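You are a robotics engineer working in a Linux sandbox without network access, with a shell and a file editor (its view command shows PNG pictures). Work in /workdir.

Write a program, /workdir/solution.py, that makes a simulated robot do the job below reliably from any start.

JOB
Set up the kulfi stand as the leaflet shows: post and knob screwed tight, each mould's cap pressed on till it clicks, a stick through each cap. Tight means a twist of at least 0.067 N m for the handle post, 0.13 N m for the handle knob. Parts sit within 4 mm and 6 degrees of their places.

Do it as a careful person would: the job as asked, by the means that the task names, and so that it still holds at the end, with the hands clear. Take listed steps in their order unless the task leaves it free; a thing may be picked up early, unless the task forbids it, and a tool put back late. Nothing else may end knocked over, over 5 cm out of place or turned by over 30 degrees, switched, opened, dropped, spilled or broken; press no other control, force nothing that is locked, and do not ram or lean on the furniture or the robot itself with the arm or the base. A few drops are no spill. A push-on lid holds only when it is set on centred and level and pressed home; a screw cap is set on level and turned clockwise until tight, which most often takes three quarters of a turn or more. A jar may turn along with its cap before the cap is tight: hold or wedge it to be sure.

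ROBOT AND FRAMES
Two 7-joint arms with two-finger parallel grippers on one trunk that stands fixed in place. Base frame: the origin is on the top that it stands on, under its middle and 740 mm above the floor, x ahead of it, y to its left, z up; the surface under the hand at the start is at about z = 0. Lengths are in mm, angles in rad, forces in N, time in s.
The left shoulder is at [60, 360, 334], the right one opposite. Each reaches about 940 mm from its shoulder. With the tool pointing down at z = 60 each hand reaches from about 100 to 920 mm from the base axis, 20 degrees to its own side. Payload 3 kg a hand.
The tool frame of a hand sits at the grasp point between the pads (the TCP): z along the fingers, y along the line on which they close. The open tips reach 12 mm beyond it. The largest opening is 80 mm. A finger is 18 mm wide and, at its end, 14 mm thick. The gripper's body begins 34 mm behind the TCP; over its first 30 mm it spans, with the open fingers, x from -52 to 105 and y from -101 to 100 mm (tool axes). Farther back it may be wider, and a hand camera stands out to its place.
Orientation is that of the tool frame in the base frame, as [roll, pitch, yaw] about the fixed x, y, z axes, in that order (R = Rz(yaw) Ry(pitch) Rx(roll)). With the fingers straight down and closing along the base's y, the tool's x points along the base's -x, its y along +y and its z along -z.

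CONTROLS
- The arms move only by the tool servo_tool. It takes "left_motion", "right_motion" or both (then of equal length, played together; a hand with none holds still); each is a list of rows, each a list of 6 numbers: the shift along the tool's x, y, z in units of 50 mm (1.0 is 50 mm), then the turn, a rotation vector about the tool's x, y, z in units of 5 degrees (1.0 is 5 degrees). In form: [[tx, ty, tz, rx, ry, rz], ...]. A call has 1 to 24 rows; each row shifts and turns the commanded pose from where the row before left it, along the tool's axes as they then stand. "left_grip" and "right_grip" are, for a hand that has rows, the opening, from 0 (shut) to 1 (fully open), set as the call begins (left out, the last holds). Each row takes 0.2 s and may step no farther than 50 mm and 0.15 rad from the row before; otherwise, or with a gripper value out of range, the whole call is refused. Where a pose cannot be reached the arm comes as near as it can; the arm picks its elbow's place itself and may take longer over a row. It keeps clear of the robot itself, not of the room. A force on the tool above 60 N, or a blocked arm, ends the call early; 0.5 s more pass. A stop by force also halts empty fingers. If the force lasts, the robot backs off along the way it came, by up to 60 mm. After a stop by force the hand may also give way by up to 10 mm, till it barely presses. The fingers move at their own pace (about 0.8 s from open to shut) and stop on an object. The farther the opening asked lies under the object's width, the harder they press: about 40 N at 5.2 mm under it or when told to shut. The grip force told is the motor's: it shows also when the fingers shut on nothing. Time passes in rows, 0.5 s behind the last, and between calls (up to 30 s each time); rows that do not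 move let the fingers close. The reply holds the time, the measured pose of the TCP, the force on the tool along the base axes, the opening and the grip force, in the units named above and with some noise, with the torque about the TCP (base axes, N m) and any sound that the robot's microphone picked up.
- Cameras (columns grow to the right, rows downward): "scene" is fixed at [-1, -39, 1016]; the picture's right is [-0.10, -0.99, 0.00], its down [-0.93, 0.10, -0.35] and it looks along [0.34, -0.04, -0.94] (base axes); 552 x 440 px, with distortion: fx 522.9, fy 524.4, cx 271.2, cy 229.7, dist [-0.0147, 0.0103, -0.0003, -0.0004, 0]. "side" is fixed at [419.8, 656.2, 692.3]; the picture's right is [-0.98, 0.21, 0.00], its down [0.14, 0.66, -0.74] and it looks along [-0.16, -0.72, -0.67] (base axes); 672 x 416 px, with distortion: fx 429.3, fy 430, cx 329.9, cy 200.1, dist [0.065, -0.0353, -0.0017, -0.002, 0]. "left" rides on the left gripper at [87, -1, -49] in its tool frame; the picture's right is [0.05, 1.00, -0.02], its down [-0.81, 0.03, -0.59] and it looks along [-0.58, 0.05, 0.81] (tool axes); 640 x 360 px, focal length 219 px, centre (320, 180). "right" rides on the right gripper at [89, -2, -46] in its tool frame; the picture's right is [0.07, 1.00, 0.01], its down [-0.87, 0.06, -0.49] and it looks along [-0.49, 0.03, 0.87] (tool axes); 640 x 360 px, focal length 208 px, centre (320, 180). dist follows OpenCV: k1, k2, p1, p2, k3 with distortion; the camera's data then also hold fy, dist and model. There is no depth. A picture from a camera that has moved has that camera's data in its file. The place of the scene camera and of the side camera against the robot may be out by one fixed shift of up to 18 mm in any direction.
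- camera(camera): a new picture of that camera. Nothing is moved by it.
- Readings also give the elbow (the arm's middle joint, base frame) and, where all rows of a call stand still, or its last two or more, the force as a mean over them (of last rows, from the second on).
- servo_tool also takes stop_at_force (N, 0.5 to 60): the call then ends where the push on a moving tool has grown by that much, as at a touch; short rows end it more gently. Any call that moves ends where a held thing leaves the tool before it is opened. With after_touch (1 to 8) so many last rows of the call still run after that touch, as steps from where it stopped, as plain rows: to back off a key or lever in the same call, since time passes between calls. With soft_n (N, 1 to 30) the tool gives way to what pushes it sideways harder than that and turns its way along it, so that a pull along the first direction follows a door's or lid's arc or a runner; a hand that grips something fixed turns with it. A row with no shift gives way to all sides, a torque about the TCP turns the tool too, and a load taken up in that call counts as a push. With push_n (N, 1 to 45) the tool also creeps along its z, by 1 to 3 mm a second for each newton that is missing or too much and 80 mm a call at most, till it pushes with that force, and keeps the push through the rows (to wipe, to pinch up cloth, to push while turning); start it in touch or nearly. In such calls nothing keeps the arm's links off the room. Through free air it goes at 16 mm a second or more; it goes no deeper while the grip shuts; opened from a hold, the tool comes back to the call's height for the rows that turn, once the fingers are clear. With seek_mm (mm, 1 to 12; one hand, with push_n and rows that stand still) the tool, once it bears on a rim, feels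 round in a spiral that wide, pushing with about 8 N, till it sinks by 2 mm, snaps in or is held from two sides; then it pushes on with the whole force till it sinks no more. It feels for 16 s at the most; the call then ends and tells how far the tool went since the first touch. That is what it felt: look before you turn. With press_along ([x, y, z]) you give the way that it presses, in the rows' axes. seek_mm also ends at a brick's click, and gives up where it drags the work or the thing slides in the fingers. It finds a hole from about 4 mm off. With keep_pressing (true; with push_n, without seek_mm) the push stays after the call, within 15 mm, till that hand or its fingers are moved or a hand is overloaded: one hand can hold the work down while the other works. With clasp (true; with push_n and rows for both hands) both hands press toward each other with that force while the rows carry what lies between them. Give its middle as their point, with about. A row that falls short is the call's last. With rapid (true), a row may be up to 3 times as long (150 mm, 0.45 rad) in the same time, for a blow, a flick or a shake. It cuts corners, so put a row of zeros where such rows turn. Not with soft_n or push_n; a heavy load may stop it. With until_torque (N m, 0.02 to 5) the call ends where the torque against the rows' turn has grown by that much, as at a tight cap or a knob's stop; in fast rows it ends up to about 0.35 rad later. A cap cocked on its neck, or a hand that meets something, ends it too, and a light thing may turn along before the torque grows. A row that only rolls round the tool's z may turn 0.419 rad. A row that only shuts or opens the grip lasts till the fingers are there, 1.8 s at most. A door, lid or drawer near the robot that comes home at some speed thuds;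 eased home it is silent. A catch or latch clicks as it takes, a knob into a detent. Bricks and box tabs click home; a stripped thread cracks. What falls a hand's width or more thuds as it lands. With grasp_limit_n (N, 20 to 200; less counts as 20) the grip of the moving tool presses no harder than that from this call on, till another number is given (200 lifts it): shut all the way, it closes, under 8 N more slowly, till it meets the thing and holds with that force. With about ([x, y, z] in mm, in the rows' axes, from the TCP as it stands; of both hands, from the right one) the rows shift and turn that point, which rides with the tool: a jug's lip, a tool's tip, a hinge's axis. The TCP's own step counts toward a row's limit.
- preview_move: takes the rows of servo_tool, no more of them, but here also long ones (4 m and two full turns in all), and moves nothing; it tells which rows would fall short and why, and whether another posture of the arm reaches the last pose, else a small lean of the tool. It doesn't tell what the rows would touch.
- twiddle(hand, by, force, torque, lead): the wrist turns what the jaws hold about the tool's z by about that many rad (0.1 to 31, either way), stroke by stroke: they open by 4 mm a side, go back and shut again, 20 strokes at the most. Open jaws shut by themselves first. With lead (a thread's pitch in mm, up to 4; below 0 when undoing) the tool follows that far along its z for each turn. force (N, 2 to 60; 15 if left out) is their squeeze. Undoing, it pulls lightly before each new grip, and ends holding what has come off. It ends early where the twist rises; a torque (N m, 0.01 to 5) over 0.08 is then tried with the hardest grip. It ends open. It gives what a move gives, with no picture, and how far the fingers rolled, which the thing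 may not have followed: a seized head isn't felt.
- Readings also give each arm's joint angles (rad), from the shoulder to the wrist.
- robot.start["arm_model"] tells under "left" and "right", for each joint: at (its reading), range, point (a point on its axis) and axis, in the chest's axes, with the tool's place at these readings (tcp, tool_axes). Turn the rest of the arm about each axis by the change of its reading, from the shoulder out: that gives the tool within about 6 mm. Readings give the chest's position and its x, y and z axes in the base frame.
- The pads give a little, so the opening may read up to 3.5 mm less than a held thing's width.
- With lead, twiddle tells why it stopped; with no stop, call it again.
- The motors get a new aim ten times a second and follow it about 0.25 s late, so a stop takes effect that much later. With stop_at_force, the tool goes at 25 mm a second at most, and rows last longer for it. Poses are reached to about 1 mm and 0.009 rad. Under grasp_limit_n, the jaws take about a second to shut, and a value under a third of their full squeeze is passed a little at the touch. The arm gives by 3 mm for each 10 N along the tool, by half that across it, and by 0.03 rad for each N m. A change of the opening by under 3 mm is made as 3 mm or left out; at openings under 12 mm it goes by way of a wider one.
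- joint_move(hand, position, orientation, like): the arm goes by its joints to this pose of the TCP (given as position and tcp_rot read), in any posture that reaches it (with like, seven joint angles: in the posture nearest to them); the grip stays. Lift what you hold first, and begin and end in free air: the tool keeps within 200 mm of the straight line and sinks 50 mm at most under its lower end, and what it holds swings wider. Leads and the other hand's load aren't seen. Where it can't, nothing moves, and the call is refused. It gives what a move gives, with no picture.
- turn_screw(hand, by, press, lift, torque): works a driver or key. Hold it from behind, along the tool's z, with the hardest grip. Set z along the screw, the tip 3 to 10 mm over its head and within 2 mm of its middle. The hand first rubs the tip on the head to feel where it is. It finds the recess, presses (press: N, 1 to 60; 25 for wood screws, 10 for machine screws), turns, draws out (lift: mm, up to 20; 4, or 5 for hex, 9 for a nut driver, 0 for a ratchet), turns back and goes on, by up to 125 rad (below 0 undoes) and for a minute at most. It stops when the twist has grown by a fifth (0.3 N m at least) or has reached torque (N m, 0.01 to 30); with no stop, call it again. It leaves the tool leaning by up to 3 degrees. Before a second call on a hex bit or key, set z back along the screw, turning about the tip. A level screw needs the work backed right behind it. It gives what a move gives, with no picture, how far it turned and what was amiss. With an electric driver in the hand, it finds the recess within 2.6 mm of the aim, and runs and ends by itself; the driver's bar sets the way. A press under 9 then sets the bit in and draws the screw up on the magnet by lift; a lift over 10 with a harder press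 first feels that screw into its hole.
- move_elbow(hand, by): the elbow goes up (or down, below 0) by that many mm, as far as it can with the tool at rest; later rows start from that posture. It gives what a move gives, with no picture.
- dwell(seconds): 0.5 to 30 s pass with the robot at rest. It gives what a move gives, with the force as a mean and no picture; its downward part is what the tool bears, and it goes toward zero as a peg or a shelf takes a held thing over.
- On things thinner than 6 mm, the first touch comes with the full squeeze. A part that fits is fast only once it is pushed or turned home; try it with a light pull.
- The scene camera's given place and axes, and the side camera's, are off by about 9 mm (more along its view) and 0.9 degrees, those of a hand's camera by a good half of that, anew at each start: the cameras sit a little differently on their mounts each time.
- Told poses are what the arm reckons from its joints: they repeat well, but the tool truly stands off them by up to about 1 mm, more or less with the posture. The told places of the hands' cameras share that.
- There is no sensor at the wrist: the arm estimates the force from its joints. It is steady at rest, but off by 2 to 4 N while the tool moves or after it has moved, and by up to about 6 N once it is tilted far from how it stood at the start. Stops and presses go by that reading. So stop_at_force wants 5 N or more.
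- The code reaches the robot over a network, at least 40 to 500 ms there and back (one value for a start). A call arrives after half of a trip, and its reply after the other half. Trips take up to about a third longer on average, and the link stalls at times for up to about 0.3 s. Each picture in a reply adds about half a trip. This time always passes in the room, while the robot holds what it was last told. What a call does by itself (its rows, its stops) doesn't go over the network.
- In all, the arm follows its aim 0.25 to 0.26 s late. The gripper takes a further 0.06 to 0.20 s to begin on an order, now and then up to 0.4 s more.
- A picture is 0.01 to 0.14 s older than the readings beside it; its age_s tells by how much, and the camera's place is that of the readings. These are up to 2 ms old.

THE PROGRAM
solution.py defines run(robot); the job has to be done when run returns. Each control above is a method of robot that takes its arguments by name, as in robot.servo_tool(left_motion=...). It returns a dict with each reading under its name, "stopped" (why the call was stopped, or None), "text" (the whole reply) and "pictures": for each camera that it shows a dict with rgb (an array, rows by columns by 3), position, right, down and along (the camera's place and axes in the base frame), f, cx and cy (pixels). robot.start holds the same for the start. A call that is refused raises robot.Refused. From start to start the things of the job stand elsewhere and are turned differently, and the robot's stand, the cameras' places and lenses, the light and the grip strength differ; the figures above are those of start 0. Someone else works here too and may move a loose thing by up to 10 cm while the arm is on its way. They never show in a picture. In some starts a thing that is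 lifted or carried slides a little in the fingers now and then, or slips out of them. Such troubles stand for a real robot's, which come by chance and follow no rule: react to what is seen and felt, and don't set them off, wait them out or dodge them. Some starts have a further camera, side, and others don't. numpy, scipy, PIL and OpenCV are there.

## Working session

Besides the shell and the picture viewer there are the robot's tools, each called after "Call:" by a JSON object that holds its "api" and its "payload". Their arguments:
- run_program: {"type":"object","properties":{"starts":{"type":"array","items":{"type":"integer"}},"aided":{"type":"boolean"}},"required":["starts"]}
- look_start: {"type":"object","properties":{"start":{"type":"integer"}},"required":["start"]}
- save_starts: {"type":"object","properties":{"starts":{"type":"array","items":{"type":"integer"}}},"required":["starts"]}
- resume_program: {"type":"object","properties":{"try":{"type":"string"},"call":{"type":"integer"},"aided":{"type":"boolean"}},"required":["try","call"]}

Start 0 reads:
clock: 0.0
left_position: [629.2, -30.5, 264.8]
left_tcp_rot: [3.142, 0.0, -3.142]
left_ft_force: [0.0, 0.0, 0.0]
left_torque: [0.0, 0.0, 0.0]
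left_opening: 80.0
left_finger_force: 0.0
left_joint angles: [0.497, 0.497, 0.127, 1.548, -0.068, 1.1, 0.641]
left_elbow: [250.9, 244.1, 573.0]
right_position: [356.7, -488.6, 262.0]
right_tcp_rot: [3.138, -0.002, 3.142]
right_ft_force: [0.0, 0.0, 0.0]
right_torque: [0.0, 0.0, 0.0]
right_opening: 80.0
right_finger_force: 0.1
right_joint angles: [-0.157, -0.648, -0.271, 2.85, -0.199, 0.932, -0.255]
right_elbow: [-69.0, -361.9, 633.9]
chest position: [0.0, 0.0, 334.2]
chest axes: [[1.0, 0.0, 0.0], [0.0, 1.0, 0.0], [0.0, 0.0, 1.0]]
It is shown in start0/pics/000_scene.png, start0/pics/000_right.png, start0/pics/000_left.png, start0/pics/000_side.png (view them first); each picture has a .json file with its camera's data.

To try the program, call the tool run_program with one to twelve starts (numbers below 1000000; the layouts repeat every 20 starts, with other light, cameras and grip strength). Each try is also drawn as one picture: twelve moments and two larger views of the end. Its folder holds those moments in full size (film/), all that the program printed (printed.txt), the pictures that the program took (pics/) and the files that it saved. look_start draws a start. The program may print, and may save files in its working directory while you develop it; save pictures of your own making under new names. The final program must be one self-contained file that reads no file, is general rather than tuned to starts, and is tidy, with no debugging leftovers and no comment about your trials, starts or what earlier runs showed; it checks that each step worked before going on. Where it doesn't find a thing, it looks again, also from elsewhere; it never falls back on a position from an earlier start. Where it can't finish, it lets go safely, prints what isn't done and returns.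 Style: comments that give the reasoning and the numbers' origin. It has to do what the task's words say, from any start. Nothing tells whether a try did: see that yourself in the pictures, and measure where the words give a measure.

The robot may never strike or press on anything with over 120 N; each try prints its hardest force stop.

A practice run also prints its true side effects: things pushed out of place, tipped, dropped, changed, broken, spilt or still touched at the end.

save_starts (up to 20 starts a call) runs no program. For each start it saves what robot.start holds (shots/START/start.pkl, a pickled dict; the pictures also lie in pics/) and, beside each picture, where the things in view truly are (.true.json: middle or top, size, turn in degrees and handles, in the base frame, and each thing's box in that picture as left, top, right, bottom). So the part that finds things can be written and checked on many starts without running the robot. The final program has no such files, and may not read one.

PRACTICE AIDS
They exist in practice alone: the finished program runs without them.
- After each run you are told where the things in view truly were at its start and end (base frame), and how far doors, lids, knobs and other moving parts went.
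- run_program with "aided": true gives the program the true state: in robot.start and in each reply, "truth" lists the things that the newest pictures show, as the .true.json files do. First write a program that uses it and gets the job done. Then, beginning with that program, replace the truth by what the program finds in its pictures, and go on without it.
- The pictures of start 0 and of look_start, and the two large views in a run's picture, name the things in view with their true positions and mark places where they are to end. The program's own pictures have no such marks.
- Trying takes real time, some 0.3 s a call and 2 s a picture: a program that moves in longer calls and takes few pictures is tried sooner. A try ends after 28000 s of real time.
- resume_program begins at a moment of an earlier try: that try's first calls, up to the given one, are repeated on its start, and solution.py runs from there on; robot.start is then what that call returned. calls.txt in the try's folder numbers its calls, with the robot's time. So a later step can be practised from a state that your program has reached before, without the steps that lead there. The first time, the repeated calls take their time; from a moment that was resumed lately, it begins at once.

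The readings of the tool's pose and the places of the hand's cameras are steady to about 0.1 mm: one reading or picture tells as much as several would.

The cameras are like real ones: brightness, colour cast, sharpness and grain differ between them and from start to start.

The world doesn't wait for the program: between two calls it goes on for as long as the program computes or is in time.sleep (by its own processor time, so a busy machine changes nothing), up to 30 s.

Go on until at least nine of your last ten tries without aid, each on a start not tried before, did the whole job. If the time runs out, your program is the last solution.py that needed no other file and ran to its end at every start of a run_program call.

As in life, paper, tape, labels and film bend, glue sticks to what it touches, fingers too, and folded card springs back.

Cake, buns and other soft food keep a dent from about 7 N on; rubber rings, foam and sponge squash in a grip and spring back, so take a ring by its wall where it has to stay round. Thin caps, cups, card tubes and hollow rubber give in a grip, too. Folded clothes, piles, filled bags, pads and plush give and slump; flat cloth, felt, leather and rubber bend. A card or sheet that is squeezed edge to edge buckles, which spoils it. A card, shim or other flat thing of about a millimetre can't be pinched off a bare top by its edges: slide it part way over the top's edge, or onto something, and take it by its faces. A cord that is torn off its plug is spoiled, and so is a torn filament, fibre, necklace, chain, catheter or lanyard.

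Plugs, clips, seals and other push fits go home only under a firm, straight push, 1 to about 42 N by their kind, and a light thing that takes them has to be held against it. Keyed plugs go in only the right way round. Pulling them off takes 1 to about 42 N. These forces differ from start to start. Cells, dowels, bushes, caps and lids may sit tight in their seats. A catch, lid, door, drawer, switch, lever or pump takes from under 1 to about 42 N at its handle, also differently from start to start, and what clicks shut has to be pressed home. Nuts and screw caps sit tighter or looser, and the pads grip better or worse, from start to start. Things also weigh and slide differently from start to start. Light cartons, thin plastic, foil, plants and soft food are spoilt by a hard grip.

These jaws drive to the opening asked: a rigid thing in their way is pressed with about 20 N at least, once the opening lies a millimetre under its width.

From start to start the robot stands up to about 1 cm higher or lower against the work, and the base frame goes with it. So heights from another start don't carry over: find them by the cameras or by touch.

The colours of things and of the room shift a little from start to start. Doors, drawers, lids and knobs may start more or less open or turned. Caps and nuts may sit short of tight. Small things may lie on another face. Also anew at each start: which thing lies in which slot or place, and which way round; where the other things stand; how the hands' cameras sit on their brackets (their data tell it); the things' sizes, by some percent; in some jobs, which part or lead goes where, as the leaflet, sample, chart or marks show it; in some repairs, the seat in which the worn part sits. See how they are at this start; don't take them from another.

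```bash
cd /workdir && ls -laR . | head -50 && cat start0/pics/*.json; nproc; free -g; python3 -c "import cv2, scipy, numpy; print(cv2.__version__, scipy.__version__, numpy.__version__)"
```

```text
.:
total 16
drwxr-xr-x  4 agent agent 4096 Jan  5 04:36 .
drwxr-xr-x 22 root  root  4096 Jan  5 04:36 ..
drwxr-xr-x  2 agent agent 4096 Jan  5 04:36 pics
drwxr-xr-x  3 agent agent 4096 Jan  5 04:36 start0

./pics:
total 8
drwxr-xr-x 2 agent agent 4096 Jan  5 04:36 .
drwxr-xr-x 4 agent agent 4096 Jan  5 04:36 ..

./start0:
total 12
drwxr-xr-x 3 agent agent 4096 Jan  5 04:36 .
drwxr-xr-x 4 agent agent 4096 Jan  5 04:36 ..
drwxr-xr-x 2 agent agent 4096 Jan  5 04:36 pics

./start0/pics:
total 1312
drwxr-xr-x 2 agent agent   4096 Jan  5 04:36 .
drwxr-xr-x 3 agent agent   4096 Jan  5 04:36 ..
-rw-r--r-- 1 agent agent    193 Jan  1  1970 000_left.json
-rw-r--r-- 1 agent agent 273586 Jan  1  1970 000_left.png
-rw-r--r-- 1 agent agent    197 Jan  1  1970 000_right.json
-rw-r--r-- 1 agent agent 318301 Jan  1  1970 000_right.png
-rw-r--r-- 1 agent agent    275 Jan  1  1970 000_scene.json
-rw-r--r-- 1 agent agent 351905 Jan  1  1970 000_scene.png
-rw-r--r-- 1 agent agent    273 Jan  1  1970 000_side.json
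-rw-r--r-- 1 agent agent 370018 Jan  1  1970 000_side.png
{"position": [542.8, -31.4, 313.4], "right": [-0.0527, 0.9984, 0.0182], "down": [0.8098, 0.032, 0.5859], "along": [0.5844, 0.0456, -0.8102], "f": 218.9, "cx": 320.0, "cy": 180.0, "age_s": 0.04}{"position": [267.4, -492.0, 307.6], "right": [-0.0704, 0.9975, -0.0047], "down": [0.8708, 0.0637, 0.4876], "along": [0.4866, 0.0303, -0.8731], "f": 207.5, "cx": 320.0, "cy": 180.0, "age_s": 0.051}{"position": [-1.0, -39.0, 1016.0], "right": [-0.1035, -0.9946, 0.0], "down": [-0.9331, 0.097, -0.3464], "along": [0.3445, -0.0358, -0.9381], "f": 522.9, "cx": 271.2, "cy": 229.7, "fy": 524.4, "dist": [-0.0147, 0.0103, -0.0003, -0.0004, 0], "model": "radial", "age_s": 0.056}{"position": [419.8, 656.2, 692.3], "right": [-0.9775, 0.2109, 0.0], "down": [0.1416, 0.6562, -0.7412], "along": [-0.1563, -0.7245, -0.6713], "f": 429.3, "cx": 329.9, "cy": 200.1, "fy": 430.0, "dist": [0.065, -0.0353, -0.0017, -0.002, 0], "model": "radial", "age_s": 0.113}2
               total        used        free      shared  buff/cache   available
Mem:               3           0           3           0           0           3
Swap:              0           0           0
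4.12.0 1.16.1 2.3.5
```

View /workdir/start0/pics/000_scene.png

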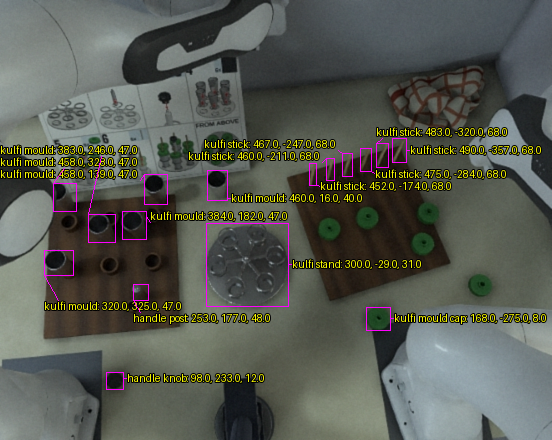

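View /workdir/start0/pics/000_right.png

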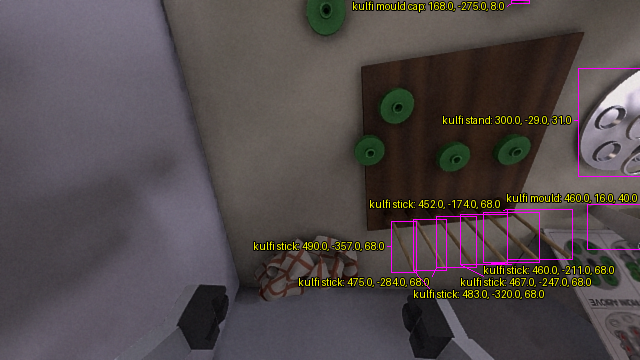

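View /workdir/start0/pics/000_left.png

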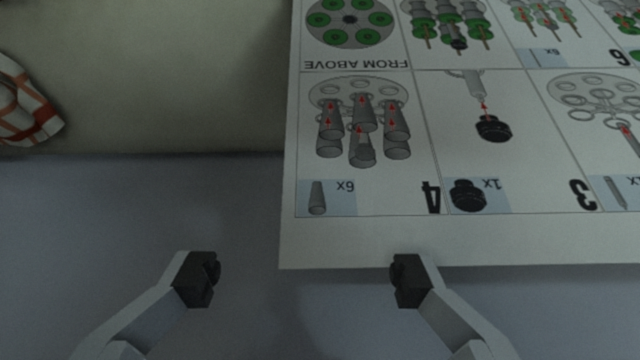

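View /workdir/start0/pics/000_side.png

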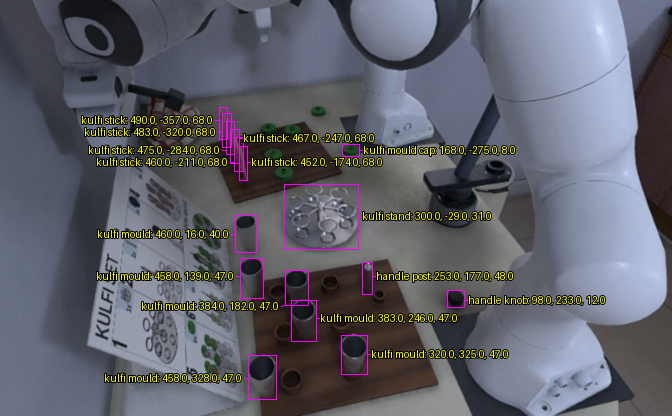

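Call:
{"api": "save_starts", "payload": {"starts": [0,1,2,3,4,5,6,7,8,9,10,11,12,13,14,15,16,17,18,19]}}

```text
shots/0: start.pkl, pics/000_scene.true.json, pics/000_right.true.json, pics/000_left.true.json, pics/000_side.true.json
shots/1: start.pkl, pics/000_scene.true.json, pics/000_right.true.json, pics/000_left.true.json, pics/000_side.true.json
shots/2: start.pkl, pics/000_scene.true.json, pics/000_right.true.json, pics/000_left.true.json, pics/000_side.true.json
shots/3: start.pkl, pics/000_scene.true.json, pics/000_right.true.json, pics/000_left.true.json, pics/000_side.true.json
shots/4: start.pkl, pics/000_scene.true.json, pics/000_right.true.json, pics/000_left.true.json, pics/000_side.true.json
shots/5: start.pkl, pics/000_scene.true.json, pics/000_right.true.json, pics/000_left.true.json, pics/000_side.true.json
shots/6: start.pkl, pics/000_scene.true.json, pics/000_right.true.json, pics/000_left.true.json, pics/000_side.true.json
shots/7: start.pkl, pics/000_scene.true.json, pics/000_right.true.json, pics/000_left.true.json, pics/000_side.true.json
shots/8: start.pkl, pics/000_scene.true.json, pics/000_right.true.json, pics/000_left.true.json, pics/000_side.true.json
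shots/9: start.pkl, pics/000_scene.true.json, pics/000_right.true.json, pics/000_left.true.json, pics/000_side.true.json
shots/10: start.pkl, pics/000_scene.true.json, pics/000_right.true.json, pics/000_left.true.json, pics/000_side.true.json
shots/11: start.pkl, pics/000_scene.true.json, pics/000_right.true.json, pics/000_left.true.json, pics/000_side.true.json
shots/12: start.pkl, pics/000_scene.true.json, pics/000_right.true.json, pics/000_left.true.json, pics/000_side.true.json
shots/13: start.pkl, pics/000_scene.true.json, pics/000_right.true.json, pics/000_left.true.json, pics/000_side.true.json
shots/14: start.pkl, pics/000_scene.true.json, pics/000_right.true.json, pics/000_left.true.json, pics/000_side.true.json
shots/15: start.pkl, pics/000_scene.true.json, pics/000_right.true.json, pics/000_left.true.json, pics/000_side.true.json
shots/16: start.pkl, pics/000_scene.true.json, pics/000_right.true.json, pics/000_left.true.json, pics/000_side.true.json
shots/17: start.pkl, pics/000_scene.true.json, pics/000_right.true.json, pics/000_left.true.json, pics/000_side.true.json
shots/18: start.pkl, pics/000_scene.true.json, pics/000_right.true.json, pics/000_left.true.json, pics/000_side.true.json
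shots/19: start.pkl, pics/000_scene.true.json, pics/000_right.true.json, pics/000_left.true.json, pics/000_side.true.json
```

```bash
cd /workdir && ls -la shots/0 shots/0/pics; for c in scene right left side; do echo $c; cat shots/0/pics/000_$c.true.json; echo; done; python3 -c "
import pickle
s=pickle.load(open('shots/0/start.pkl','rb'))
for k,v in s.items():
    if k=='pictures':
        for c,p in v.items(): print(c,{a:(b if a!='rgb' else (b.shape,b.dtype)) for a,b in p.items()})
    else: print(k,':',v)
"
```

```text
shots/0:
total 2900
drwxr-xr-x  3 agent agent    4096 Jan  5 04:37 .
drwxr-xr-x 22 agent agent    4096 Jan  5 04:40 ..
drwxr-xr-x  2 agent agent    4096 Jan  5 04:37 pics
-rw-r--r--  1 agent agent 2954904 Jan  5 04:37 start.pkl

shots/0/pics:
total 1336
drwxr-xr-x 2 agent agent   4096 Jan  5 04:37 .
drwxr-xr-x 3 agent agent   4096 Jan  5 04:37 ..
-rw-r--r-- 1 agent agent    193 Jan  1  1970 000_left.json
-rw-r--r-- 1 agent agent 289048 Jan  1  1970 000_left.png
-rw-r--r-- 1 agent agent   2228 Jan  1  1970 000_left.true.json
-rw-r--r-- 1 agent agent    197 Jan  1  1970 000_right.json
-rw-r--r-- 1 agent agent 326485 Jan  1  1970 000_right.png
-rw-r--r-- 1 agent agent   2484 Jan  1  1970 000_right.true.json
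-rw-r--r-- 1 agent agent    275 Jan  1  1970 000_scene.json
-rw-r--r-- 1 agent agent 346894 Jan  1  1970 000_scene.png
-rw-r--r-- 1 agent agent   2687 Jan  1  1970 000_scene.true.json
-rw-r--r-- 1 agent agent    273 Jan  1  1970 000_side.json
-rw-r--r-- 1 agent agent 357871 Jan  1  1970 000_side.png
-rw-r--r-- 1 agent agent   2692 Jan  1  1970 000_side.true.json
scene
{"time_s": 0.0, "things": [{"name": "kulfi stand", "centre": [300.0, -29.0, 31.0], "size": [166.0, 166.0, 63.0], "yaw": -86.0, "tilt": 0, "foot_top_z": [0.0, 63.0], "box": [206, 223, 288, 306]}, {"name": "kulfi mould", "centre": [320.0, 325.0, 47.0], "size": [39.0, 39.0, 79.0], "yaw": 138.0, "tilt": 0, "foot_top_z": [8.0, 87.0], "box": [44, 250, 73, 275]}, {"name": "kulfi stick", "centre": [452.0, -174.0, 68.0], "size": [6.0, 6.0, 121.0], "yaw": 102.0, "tilt": 0, "foot_top_z": [8.0, 129.0], "box": [309, 163, 316, 185]}, {"name": "kulfi mould", "centre": [460.0, 16.0, 40.0], "size": [39.0, 39.0, 79.0], "yaw": -74.0, "tilt": 0, "foot_top_z": [0.0, 79.0], "box": [207, 170, 227, 200]}, {"name": "kulfi stick", "centre": [460.0, -211.0, 68.0], "size": [6.0, 6.0, 121.0], "yaw": 102.0, "tilt": 0, "foot_top_z": [8.0, 129.0], "box": [326, 158, 334, 180]}, {"name": "kulfi mould", "centre": [458.0, 139.0, 47.0], "size": [39.0, 39.0, 79.0], "yaw": -24.0, "tilt": 0, "foot_top_z": [8.0, 87.0], "box": [144, 174, 167, 204]}, {"name": "kulfi stick", "centre": [467.0, -247.0, 68.0], "size": [6.0, 6.0, 121.0], "yaw": 102.0, "tilt": 0, "foot_top_z": [8.0, 129.0], "box": [342, 153, 352, 176]}, {"name": "kulfi mould", "centre": [458.0, 328.0, 47.0], "size": [39.0, 39.0, 79.0], "yaw": -30.0, "tilt": 0, "foot_top_z": [8.0, 87.0], "box": [53, 183, 76, 211]}, {"name": "kulfi stick", "centre": [475.0, -284.0, 68.0], "size": [6.0, 6.0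, 121.0], "yaw": 102.0, "tilt": 0, "foot_top_z": [8.0, 129.0], "box": [360, 148, 371, 171]}, {"name": "kulfi mould", "centre": [383.0, 246.0, 47.0], "size": [39.0, 39.0, 79.0], "yaw": -11.0, "tilt": 0, "foot_top_z": [8.0, 87.0], "box": [88, 214, 115, 242]}, {"name": "kulfi stick", "centre": [483.0, -320.0, 68.0], "size": [6.0, 6.0, 121.0], "yaw": 102.0, "tilt": 0, "foot_top_z": [8.0, 129.0], "box": [376, 143, 388, 167]}, {"name": "kulfi mould", "centre": [384.0, 182.0, 47.0], "size": [39.0, 39.0, 79.0], "yaw": 55.0, "tilt": 0, "foot_top_z": [8.0, 87.0], "box": [122, 211, 146, 239]}, {"name": "kulfi stick", "centre": [490.0, -357.0, 68.0], "size": [6.0, 6.0, 121.0], "yaw": 102.0, "tilt": 0, "foot_top_z": [8.0, 129.0], "box": [392, 138, 406, 162]}, {"name": "handle post", "centre": [253.0, 177.0, 48.0], "size": [15.0, 15.0, 80.0], "yaw": -124.0, "tilt": 0, "foot_top_z": [8.0, 88.0], "box": [133, 284, 148, 300]}, {"name": "handle knob", "centre": [98.0, 233.0, 12.0], "size": [29.0, 29.0, 23.0], "yaw": 136.0, "tilt": 0, "foot_top_z": [0.0, 23.0], "box": [106, 372, 123, 389]}, {"name": "kulfi mould cap", "centre": [168.0, -275.0, 8.0], "size": [45.0, 44.0, 17.0], "yaw": 97.0, "tilt": 0, "foot_top_z": [0.0, 17.0], "box": [366, 307, 390, 330]}]}
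right
{"time_s": 0.0, "things": [{"name": "kulfi stand", "centre": [300.0, -29.0, 31.0], "size": [166.0, 166.0, 63.0], "yaw": -86.0, "tilt": 0, "foot_top_z": [0.0, 63.0], "box": [578, 68, 640, 176]}, {"name": "kulfi mould", "centre": [320.0, 325.0, 47.0], "size": [39.0, 39.0, 79.0], "yaw": 138.0, "tilt": 0, "foot_top_z": [8.0, 87.0]}, {"name": "kulfi stick", "centre": [452.0, -174.0, 68.0], "size": [6.0, 6.0, 121.0], "yaw": 102.0, "tilt": 0, "foot_top_z": [8.0, 129.0], "box": [507, 209, 572, 259]}, {"name": "kulfi mould", "centre": [460.0, 16.0, 40.0], "size": [39.0, 39.0, 79.0], "yaw": -74.0, "tilt": 0, "foot_top_z": [0.0, 79.0], "box": [587, 204, 640, 249]}, {"name": "kulfi stick", "centre": [460.0, -211.0, 68.0], "size": [6.0, 6.0, 121.0], "yaw": 102.0, "tilt": 0, "foot_top_z": [8.0, 129.0], "box": [483, 212, 539, 262]}, {"name": "kulfi mould", "centre": [458.0, 139.0, 47.0], "size": [39.0, 39.0, 79.0], "yaw": -24.0, "tilt": 0, "foot_top_z": [8.0, 87.0]}, {"name": "kulfi stick", "centre": [467.0, -247.0, 68.0], "size": [6.0, 6.0, 121.0], "yaw": 102.0, "tilt": 0, "foot_top_z": [8.0, 129.0], "box": [460, 214, 507, 264]}, {"name": "kulfi mould", "centre": [458.0, 328.0, 47.0], "size": [39.0, 39.0, 79.0], "yaw": -30.0, "tilt": 0, "foot_top_z": [8.0, 87.0]}, {"name": "kulfi stick", "centre": [475.0, -284.0, 68.0], "size": [6.0, 6.0, 121.0], "yaw": 102.0, "tilt": 0, "foot_top_z": [8.0, 129.0], "box": [436, 216, 476, 267]}, {"name": "kulfi mould", "centre": [383.0, 246.0, 47.0], "size": [39.0, 39.0, 79.0], "yaw": -11.0, "tilt": 0, "foot_top_z": [8.0, 87.0]}, {"name": "kulfi stick", "centre": [483.0, -320.0, 68.0], "size": [6.0, 6.0, 121.0], "yaw": 102.0, "tilt": 0, "foot_top_z": [8.0, 129.0], "box": [413, 219, 446, 270]}, {"name": "kulfi mould", "centre": [384.0, 182.0, 47.0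], "size": [39.0, 39.0, 79.0], "yaw": 55.0, "tilt": 0, "foot_top_z": [8.0, 87.0]}, {"name": "kulfi stick", "centre": [490.0, -357.0, 68.0], "size": [6.0, 6.0, 121.0], "yaw": 102.0, "tilt": 0, "foot_top_z": [8.0, 129.0], "box": [391, 221, 416, 272]}, {"name": "handle post", "centre": [253.0, 177.0, 48.0], "size": [15.0, 15.0, 80.0], "yaw": -124.0, "tilt": 0, "foot_top_z": [8.0, 88.0]}, {"name": "handle knob", "centre": [98.0, 233.0, 12.0], "size": [29.0, 29.0, 23.0], "yaw": 136.0, "tilt": 0, "foot_top_z": [0.0, 23.0]}, {"name": "kulfi mould cap", "centre": [168.0, -275.0, 8.0], "size": [45.0, 44.0, 17.0], "yaw": 97.0, "tilt": 0, "foot_top_z": [0.0, 17.0], "box": [511, 0, 529, 3]}]}
left
{"time_s": 0.0, "things": [{"name": "kulfi stand", "centre": [300.0, -29.0, 31.0], "size": [166.0, 166.0, 63.0], "yaw": -86.0, "tilt": 0, "foot_top_z": [0.0, 63.0]}, {"name": "kulfi mould", "centre": [320.0, 325.0, 47.0], "size": [39.0, 39.0, 79.0], "yaw": 138.0, "tilt": 0, "foot_top_z": [8.0, 87.0]}, {"name": "kulfi stick", "centre": [452.0, -174.0, 68.0], "size": [6.0, 6.0, 121.0], "yaw": 102.0, "tilt": 0, "foot_top_z": [8.0, 129.0]}, {"name": "kulfi mould", "centre": [460.0, 16.0, 40.0], "size": [39.0, 39.0, 79.0], "yaw": -74.0, "tilt": 0, "foot_top_z": [0.0, 79.0]}, {"name": "kulfi stick", "centre": [460.0, -211.0, 68.0], "size": [6.0, 6.0, 121.0], "yaw": 102.0, "tilt": 0, "foot_top_z": [8.0, 129.0]}, {"name": "kulfi mould", "centre": [458.0, 139.0, 47.0], "size": [39.0, 39.0, 79.0], "yaw": -24.0, "tilt": 0, "foot_top_z": [8.0, 87.0]}, {"name": "kulfi stick", "centre": [467.0, -247.0, 68.0], "size": [6.0, 6.0, 121.0], "yaw": 102.0, "tilt": 0, "foot_top_z": [8.0, 129.0]}, {"name": "kulfi mould", "centre": [458.0, 328.0, 47.0], "size": [39.0, 39.0, 79.0], "yaw": -30.0, "tilt": 0, "foot_top_z":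 [8.0, 87.0]}, {"name": "kulfi stick", "centre": [475.0, -284.0, 68.0], "size": [6.0, 6.0, 121.0], "yaw": 102.0, "tilt": 0, "foot_top_z": [8.0, 129.0]}, {"name": "kulfi mould", "centre": [383.0, 246.0, 47.0], "size": [39.0, 39.0, 79.0], "yaw": -11.0, "tilt": 0, "foot_top_z": [8.0, 87.0]}, {"name": "kulfi stick", "centre": [483.0, -320.0, 68.0], "size": [6.0, 6.0, 121.0], "yaw": 102.0, "tilt": 0, "foot_top_z": [8.0, 129.0]}, {"name": "kulfi mould", "centre": [384.0, 182.0, 47.0], "size": [39.0, 39.0, 79.0], "yaw": 55.0, "tilt": 0, "foot_top_z": [8.0, 87.0]}, {"name": "kulfi stick", "centre": [490.0, -357.0, 68.0], "size": [6.0, 6.0, 121.0], "yaw": 102.0, "tilt": 0, "foot_top_z": [8.0, 129.0]}, {"name": "handle post", "centre": [253.0, 177.0, 48.0], "size": [15.0, 15.0, 80.0], "yaw": -124.0, "tilt": 0, "foot_top_z": [8.0, 88.0]}, {"name": "handle knob", "centre": [98.0, 233.0, 12.0], "size": [29.0, 29.0, 23.0], "yaw": 136.0, "tilt": 0, "foot_top_z": [0.0, 23.0]}, {"name": "kulfi mould cap", "centre": [168.0, -275.0, 8.0], "size": [45.0, 44.0, 17.0], "yaw": 97.0, "tilt": 0, "foot_top_z": [0.0, 17.0]}]}
side
{"time_s": 0.0, "things": [{"name": "kulfi stand", "centre": [300.0, -29.0, 31.0], "size": [166.0, 166.0, 63.0], "yaw": -86.0, "tilt": 0, "foot_top_z": [0.0, 63.0], "box": [284, 184, 358, 249]}, {"name": "kulfi mould", "centre": [320.0, 325.0, 47.0], "size": [39.0, 39.0, 79.0], "yaw": 138.0, "tilt": 0, "foot_top_z": [8.0, 87.0], "box": [341, 335, 367, 374]}, {"name": "kulfi stick", "centre": [452.0, -174.0, 68.0], "size": [6.0, 6.0, 121.0], "yaw": 102.0, "tilt": 0, "foot_top_z": [8.0, 129.0], "box": [239, 146, 247, 180]}, {"name": "kulfi mould", "centre": [460.0, 16.0, 40.0], "size": [39.0, 39.0, 79.0], "yaw": -74.0, "tilt": 0, "foot_top_z": [0.0, 79.0], "box": [235, 215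, 256, 252]}, {"name": "kulfi stick", "centre": [460.0, -211.0, 68.0], "size": [6.0, 6.0, 121.0], "yaw": 102.0, "tilt": 0, "foot_top_z": [8.0, 129.0], "box": [234, 137, 243, 171]}, {"name": "kulfi mould", "centre": [458.0, 139.0, 47.0], "size": [39.0, 39.0, 79.0], "yaw": -24.0, "tilt": 0, "foot_top_z": [8.0, 87.0], "box": [240, 258, 263, 298]}, {"name": "kulfi stick", "centre": [467.0, -247.0, 68.0], "size": [6.0, 6.0, 121.0], "yaw": 102.0, "tilt": 0, "foot_top_z": [8.0, 129.0], "box": [230, 129, 239, 163]}, {"name": "kulfi mould", "centre": [458.0, 328.0, 47.0], "size": [39.0, 39.0, 79.0], "yaw": -30.0, "tilt": 0, "foot_top_z": [8.0, 87.0], "box": [248, 355, 276, 399]}, {"name": "kulfi stick", "centre": [475.0, -284.0, 68.0], "size": [6.0, 6.0, 121.0], "yaw": 102.0, "tilt": 0, "foot_top_z": [8.0, 129.0], "box": [226, 121, 234, 154]}, {"name": "kulfi mould", "centre": [383.0, 246.0, 47.0], "size": [39.0, 39.0, 79.0], "yaw": -11.0, "tilt": 0, "foot_top_z": [8.0, 87.0], "box": [291, 300, 316, 341]}, {"name": "kulfi stick", "centre": [483.0, -320.0, 68.0], "size": [6.0, 6.0, 121.0], "yaw": 102.0, "tilt": 0, "foot_top_z": [8.0, 129.0], "box": [222, 113, 231, 147]}, {"name": "kulfi mould", "centre": [384.0, 182.0, 47.0], "size": [39.0, 39.0, 79.0], "yaw": 55.0, "tilt": 0, "foot_top_z": [8.0, 87.0], "box": [285, 270, 308, 305]}, {"name": "kulfi stick", "centre": [490.0, -357.0, 68.0], "size": [6.0, 6.0, 121.0], "yaw": 102.0, "tilt": 0, "foot_top_z": [8.0, 129.0], "box": [219, 107, 227, 139]}, {"name": "handle post", "centre": [253.0, 177.0, 48.0], "size": [15.0, 15.0, 80.0], "yaw": -124.0, "tilt": 0, "foot_top_z": [8.0, 88.0], "box": [362, 262, 372, 294]}, {"name": "handle knob", "centre": [98.0, 233.0, 12.0], "size": [29.0, 29.0, 23.0], "yaw": 136.0, "tilt": 0, "foot_top_z":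 [0.0, 23.0], "box": [447, 290, 464, 307]}, {"name": "kulfi mould cap", "centre": [168.0, -275.0, 8.0], "size": [45.0, 44.0, 17.0], "yaw": 97.0, "tilt": 0, "foot_top_z": [0.0, 17.0], "box": [342, 144, 359, 156]}]}
stopped : None
text : clock: 0.0
left_position: [629.2, -30.5, 264.8]
left_tcp_rot: [3.142, 0.0, -3.142]
left_ft_force: [0.0, 0.0, 0.0]
left_torque: [0.0, 0.0, 0.0]
left_opening: 80.0
left_finger_force: 0.0
left_joint angles: [0.497, 0.497, 0.127, 1.548, -0.068, 1.1, 0.641]
left_elbow: [250.9, 244.1, 573.0]
right_position: [356.7, -488.6, 262.0]
right_tcp_rot: [3.138, -0.002, 3.142]
right_ft_force: [0.0, 0.0, 0.0]
right_torque: [0.0, 0.0, 0.0]
right_opening: 80.0
right_finger_force: 0.1
right_joint angles: [-0.157, -0.648, -0.271, 2.85, -0.199, 0.932, -0.255]
right_elbow: [-69.0, -361.9, 633.9]
chest position: [0.0, 0.0, 334.2]
chest axes: [[1.0, 0.0, 0.0], [0.0, 1.0, 0.0], [0.0, 0.0, 1.0]]
clock : 0.0
left_position : [629.2, -30.5, 264.8]
left_tcp_rot : [3.142, 0.0, -3.142]
left_ft_force : [0.0, 0.0, 0.0]
left_torque : [0.0, 0.0, 0.0]
left_opening : 80.0
left_finger_force : 0.0
left_joint angles : [0.497, 0.497, 0.127, 1.548, -0.068, 1.1, 0.641]
left_elbow : [250.9, 244.1, 573.0]
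right_position : [356.7, -488.6, 262.0]
right_tcp_rot : [3.138, -0.002, 3.142]
right_ft_force : [0.0, 0.0, 0.0]
right_torque : [0.0, 0.0, 0.0]
right_opening : 80.0
right_finger_force : 0.1
right_joint angles : [-0.157, -0.648, -0.271, 2.85, -0.199, 0.932, -0.255]
right_elbow : [-69.0, -361.9, 633.9]
chest position : [0.0, 0.0, 334.2]
chest axes : [[1.0, 0.0, 0.0], [0.0, 1.0, 0.0], [0.0, 0.0, 1.0]]
scene {'position': array([-1.000e+00, -3.900e+01,  1.016e+03]), 'right': array([-0.1035, -0.9946,  0.    ]), 'down': array([-0.9331,  0.097 , -0.3464]), 'along': array([ 0.3445, -0.0358, -0.9381]), 'f': 522.9, 'cx': 271.2, 'cy': 229.7, 'fy': 524.4, 'dist': array([-0.0147,  0.0103, -0.0003, -0.0004,  0.    ]), 'model': 'radial', 'age_s': 0.056, 'rgb': ((440, 552, 3), dtype('uint8'))}
right {'position': array([ 267.4, -492. ,  307.6]), 'right': array([-0.0704,  0.9975, -0.0047]), 'down': array([0.8708, 0.0637, 0.4876]), 'along': array([ 0.4866,  0.0303, -0.8731]), 'f': 207.5, 'cx': 320.0, 'cy': 180.0, 'age_s': 0.051, 'rgb': ((360, 640, 3), dtype('uint8'))}
left {'position': array([542.8, -31.4, 313.4]), 'right': array([-0.0527,  0.9984,  0.0182]), 'down': array([0.8098, 0.032 , 0.5859]), 'along': array([ 0.5844,  0.0456, -0.8102]), 'f': 218.9, 'cx': 320.0, 'cy': 180.0, 'age_s': 0.04, 'rgb': ((360, 640, 3), dtype('uint8'))}
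side {'position': array([419.8, 656.2, 692.3]), 'right': array([-0.9775,  0.2109,  0.    ]), 'down': array([ 0.1416,  0.6562, -0.7412]), 'along': array([-0.1563, -0.7245, -0.6713]), 'f': 429.3, 'cx': 329.9, 'cy': 200.1, 'fy': 430.0, 'dist': array([ 0.065 , -0.0353, -0.0017, -0.002 ,  0.    ]), 'model': 'radial', 'age_s': 0.113, 'rgb': ((416, 672, 3), dtype('uint8'))}
arm_model : {'left': {'at': [0.49794, 0.49759, 0.12671, 1.54846, -0.06772, 1.09903, 0.64001], 'range': [[-2.86234, 2.86234], [-1.72788, 1.72788], [-2.86234, 2.86234], [0.10472, 3.03687], [-2.86234, 2.86234], [-0.57596, 3.12414], [-3.64774, 2.07694]], 'point': [[60.0, 360.0, 0.0], [60.0, 360.0, 0.0], [192.5, 288.0, 277.7], [250.7, 244.5, 238.6], [558.5, 22.3, 137.7], [558.5, 22.3, 137.7], [629.1, -30.4, 30.8]], 'axis': [[0.0, 0.0, -1.0], [0.4776, 0.8786, 0.0], [-0.4194, 0.228, -0.8787], [0.5713, 0.8185, -0.0603], [-0.7147, 0.5322, 0.4538], [0.5973, 0.8021, 0.0], [-0.0005, 0.0004, 1.0]], 'slides': [False, False, False, False, False, False, False], 'tcp': [629.2, -30.4, -69.2], 'tool_axes': [[-1.0, 0.0, -0.0005], [0.0, 1.0, -0.0004], [0.0005, -0.0004, -1.0]]}, 'right': {'at': [-0.15691, -0.64664, -0.27105, 2.85082, -0.19984, 0.93166, -0.25517], 'range': [[-2.86234, 2.86234], [-1.72788, 1.72788], [-2.86234, 2.86234], [0.10472, 3.03687], [-2.86234, 2.86234], [-0.57596, 3.12414], [-3.64774, 2.07694]], 'point': [[60.0, -360.0, 0.0], [60.0, -360.0, 0.0], [-128.1, -330.3, 252.2], [-68.9, -362.0, 300.1], [271.8, -467.1, 135.2], [271.8, -467.1, 135.2], [356.8, -489.0, 28.1]], 'axis': [[0.0, 0.0, 1.0], [0.1562, 0.9877, 0.0], [-0.5952, 0.0941, 0.7981], [0.3615, 0.9183, 0.1613], [0.776, -0.2004, -0.5981], [0.2517, 0.9678, 0.0023], [-0.0013, 0.0027, -1.0]], 'slides': [False, False, False, False, False, False, False], 'tcp':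 [356.7, -488.7, -71.9], 'tool_axes': [[-1.0, -0.0007, 0.0013], [-0.0007, 1.0, 0.0027], [-0.0013, 0.0027, -1.0]]}}
```

```bash
cd /workdir && mkdir -p v && python3 -c "
import pickle,cv2,numpy as np
for part in range(2):
  ims=[]
  for i in range(part*10,part*10+12):
    if i>=20: ims.append(np.zeros_like(ims[0])); continue
    s=pickle.load(open(f'shots/{i}/start.pkl','rb'))
    im=s['pictures']['scene']['rgb'][...,::-1].copy()
    if part==0 or i>11: print(i,im.shape,list(s['pictures']),s['left_position'],s['right_position'],s['left_tcp_rot'],s['right_tcp_rot'], s['pictures']['scene']['position'])
    im=cv2.resize(im,(552,440))
    cv2.putText(im,str(i),(10,30),0,1,(0,255,255),2)
    ims.append(im)
  cv2.imwrite(f'v/scenes{part}.png',np.vstack([np.hstack(ims[r*4:r*4+4]) for r in range(3)]))
"
```

```text
0 (440, 552, 3) ['scene', 'right', 'left', 'side'] [629.2, -30.5, 264.8] [356.7, -488.6, 262.0] [3.142, 0.0, -3.142] [3.138, -0.002, 3.142] [-1.000e+00 -3.900e+01  1.016e+03]
1 (440, 552, 3) ['scene', 'right', 'left', 'side'] [484.5, -22.3, 240.7] [354.5, -496.0, 329.0] [3.141, 0.0, -3.141] [-3.142, 0.0, -3.14] [  39.3 -130.4 1002.6]
2 (440, 552, 3) ['scene', 'right', 'left', 'side'] [542.8, -23.3, 316.0] [317.2, -461.5, 323.0] [-3.141, -0.002, 3.141] [-3.142, 0.002, 3.138] [ -20.9 -152.3 1083.9]
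3 (440, 552, 3) ['scene', 'right', 'left', 'side'] [558.2, -45.3, 339.9] [408.5, -460.0, 327.8] [3.142, 0.0, -3.14] [3.141, 0.0, 3.142] [  66.8  -91.1 1064.5]
4 (440, 552, 3) ['scene', 'right', 'left', 'side'] [555.7, 66.6, 262.7] [489.0, -372.7, 244.9] [3.14, -0.001, 3.14] [3.141, 0.0, 3.141] [  -6.9  -48.  1099.9]
5 (440, 552, 3) ['scene', 'right', 'left', 'side'] [575.3, -61.0, 316.5] [374.4, -456.8, 297.4] [-3.142, 0.0, -3.141] [-3.14, -0.002, -3.142] [  70.5  -63.5 1072.8]
6 (440, 552, 3) ['scene', 'right', 'left', 'side'] [535.8, 161.2, 290.3] [584.6, -263.2, 239.6] [3.142, 0.002, -3.141] [3.141, 0.0, 3.141] [ 135.    66.4 1070.6]
7 (440, 552, 3) ['scene', 'right', 'left', 'side'] [551.6, -106.9, 294.2] [376.3, -516.9, 337.5] [3.141, 0.002, 3.14] [3.141, 0.0, -3.141] [ -96.5 -149.5 1054. ]
8 (440, 552, 3) ['scene', 'right', 'left', 'side'] [550.5, -100.4, 311.7] [328.5, -418.9, 316.0] [-3.142, 0.0, 3.142] [-3.141, 0.0, 3.141] [-91.5  -8.1 859.8]
9 (440, 552, 3) ['scene', 'right', 'left', 'side'] [566.4, -56.0, 276.2] [386.4, -405.1, 287.2] [3.141, 0.0, 3.141] [3.142, 0.0, 3.142] [ -58.3 -112.1 1000.6]
10 (440, 552, 3) ['scene', 'right', 'left', 'side'] [561.7, -68.5, 238.6] [355.4, -460.1, 323.7] [-3.142, 0.002, 3.142] [3.141, 0.002, 3.14] [  69.2   47.8 1031.7]
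11 (440, 552, 3) ['scene', 'right', 'left', 'side'] [562.8, -44.3, 263.6] [382.9, -344.3, 337.5] [-3.142, 0.0, -3.142] [-3.142, 0.0, 3.142] [ -12.3  -44.3 1012.4]
12 (440, 552, 3) ['scene', 'right', 'left', 'side'] [550.5, -101.9, 303.0] [453.1, -496.0, 265.0] [3.14, 0.0, -3.14] [-3.142, 0.0, -3.141] [   4.6  -83.  1062.7]
13 (440, 552, 3) ['scene', 'right', 'left', 'side'] [485.0, 15.0, 302.1] [378.8, -414.3, 247.3] [3.141, 0.0, -3.141] [-3.142, 0.0, -3.141] [  11.7  -85.3 1045.4]
14 (440, 552, 3) ['scene', 'right', 'left', 'side'] [551.9, -94.4, 276.9] [320.1, -429.8, 314.4] [-3.14, 0.0, -3.14] [-3.141, 0.0, -3.141] [  35.1  -45.9 1048.3]
15 (440, 552, 3) ['scene', 'right', 'left', 'side'] [572.1, -83.6, 323.8] [316.1, -409.0, 326.2] [3.141, 0.0, 3.142] [-3.14, -0.002, -3.141] [  87.9 -192.2 1073.4]
16 (440, 552, 3) ['scene', 'right', 'left', 'side'] [631.0, 145.7, 270.1] [561.5, -373.1, 339.0] [-3.141, 0.002, -3.142] [-3.14, 0.0, -3.139] [ 192.6  -17.1 1112.8]
17 (440, 552, 3) ['scene', 'right', 'left', 'side'] [602.6, -30.2, 323.5] [442.1, -460.5, 278.1] [3.142, 0.0, -3.142] [3.141, 0.0, 3.14] [  73.6  -59.9 1029.4]
18 (440, 552, 3) ['scene', 'right', 'left', 'side'] [572.9, 61.7, 327.7] [517.7, -428.4, 245.2] [3.141, -0.002, -3.142] [3.141, 0.002, 3.141] [  -5.2 -148.9 1059. ]
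19 (440, 552, 3) ['scene', 'right', 'left', 'side'] [555.0, 17.4, 323.1] [379.1, -397.4, 263.8] [-3.141, 0.0, -3.14] [3.14, 0.0, -3.142] [-138.6  -67.8 1290.4]
```

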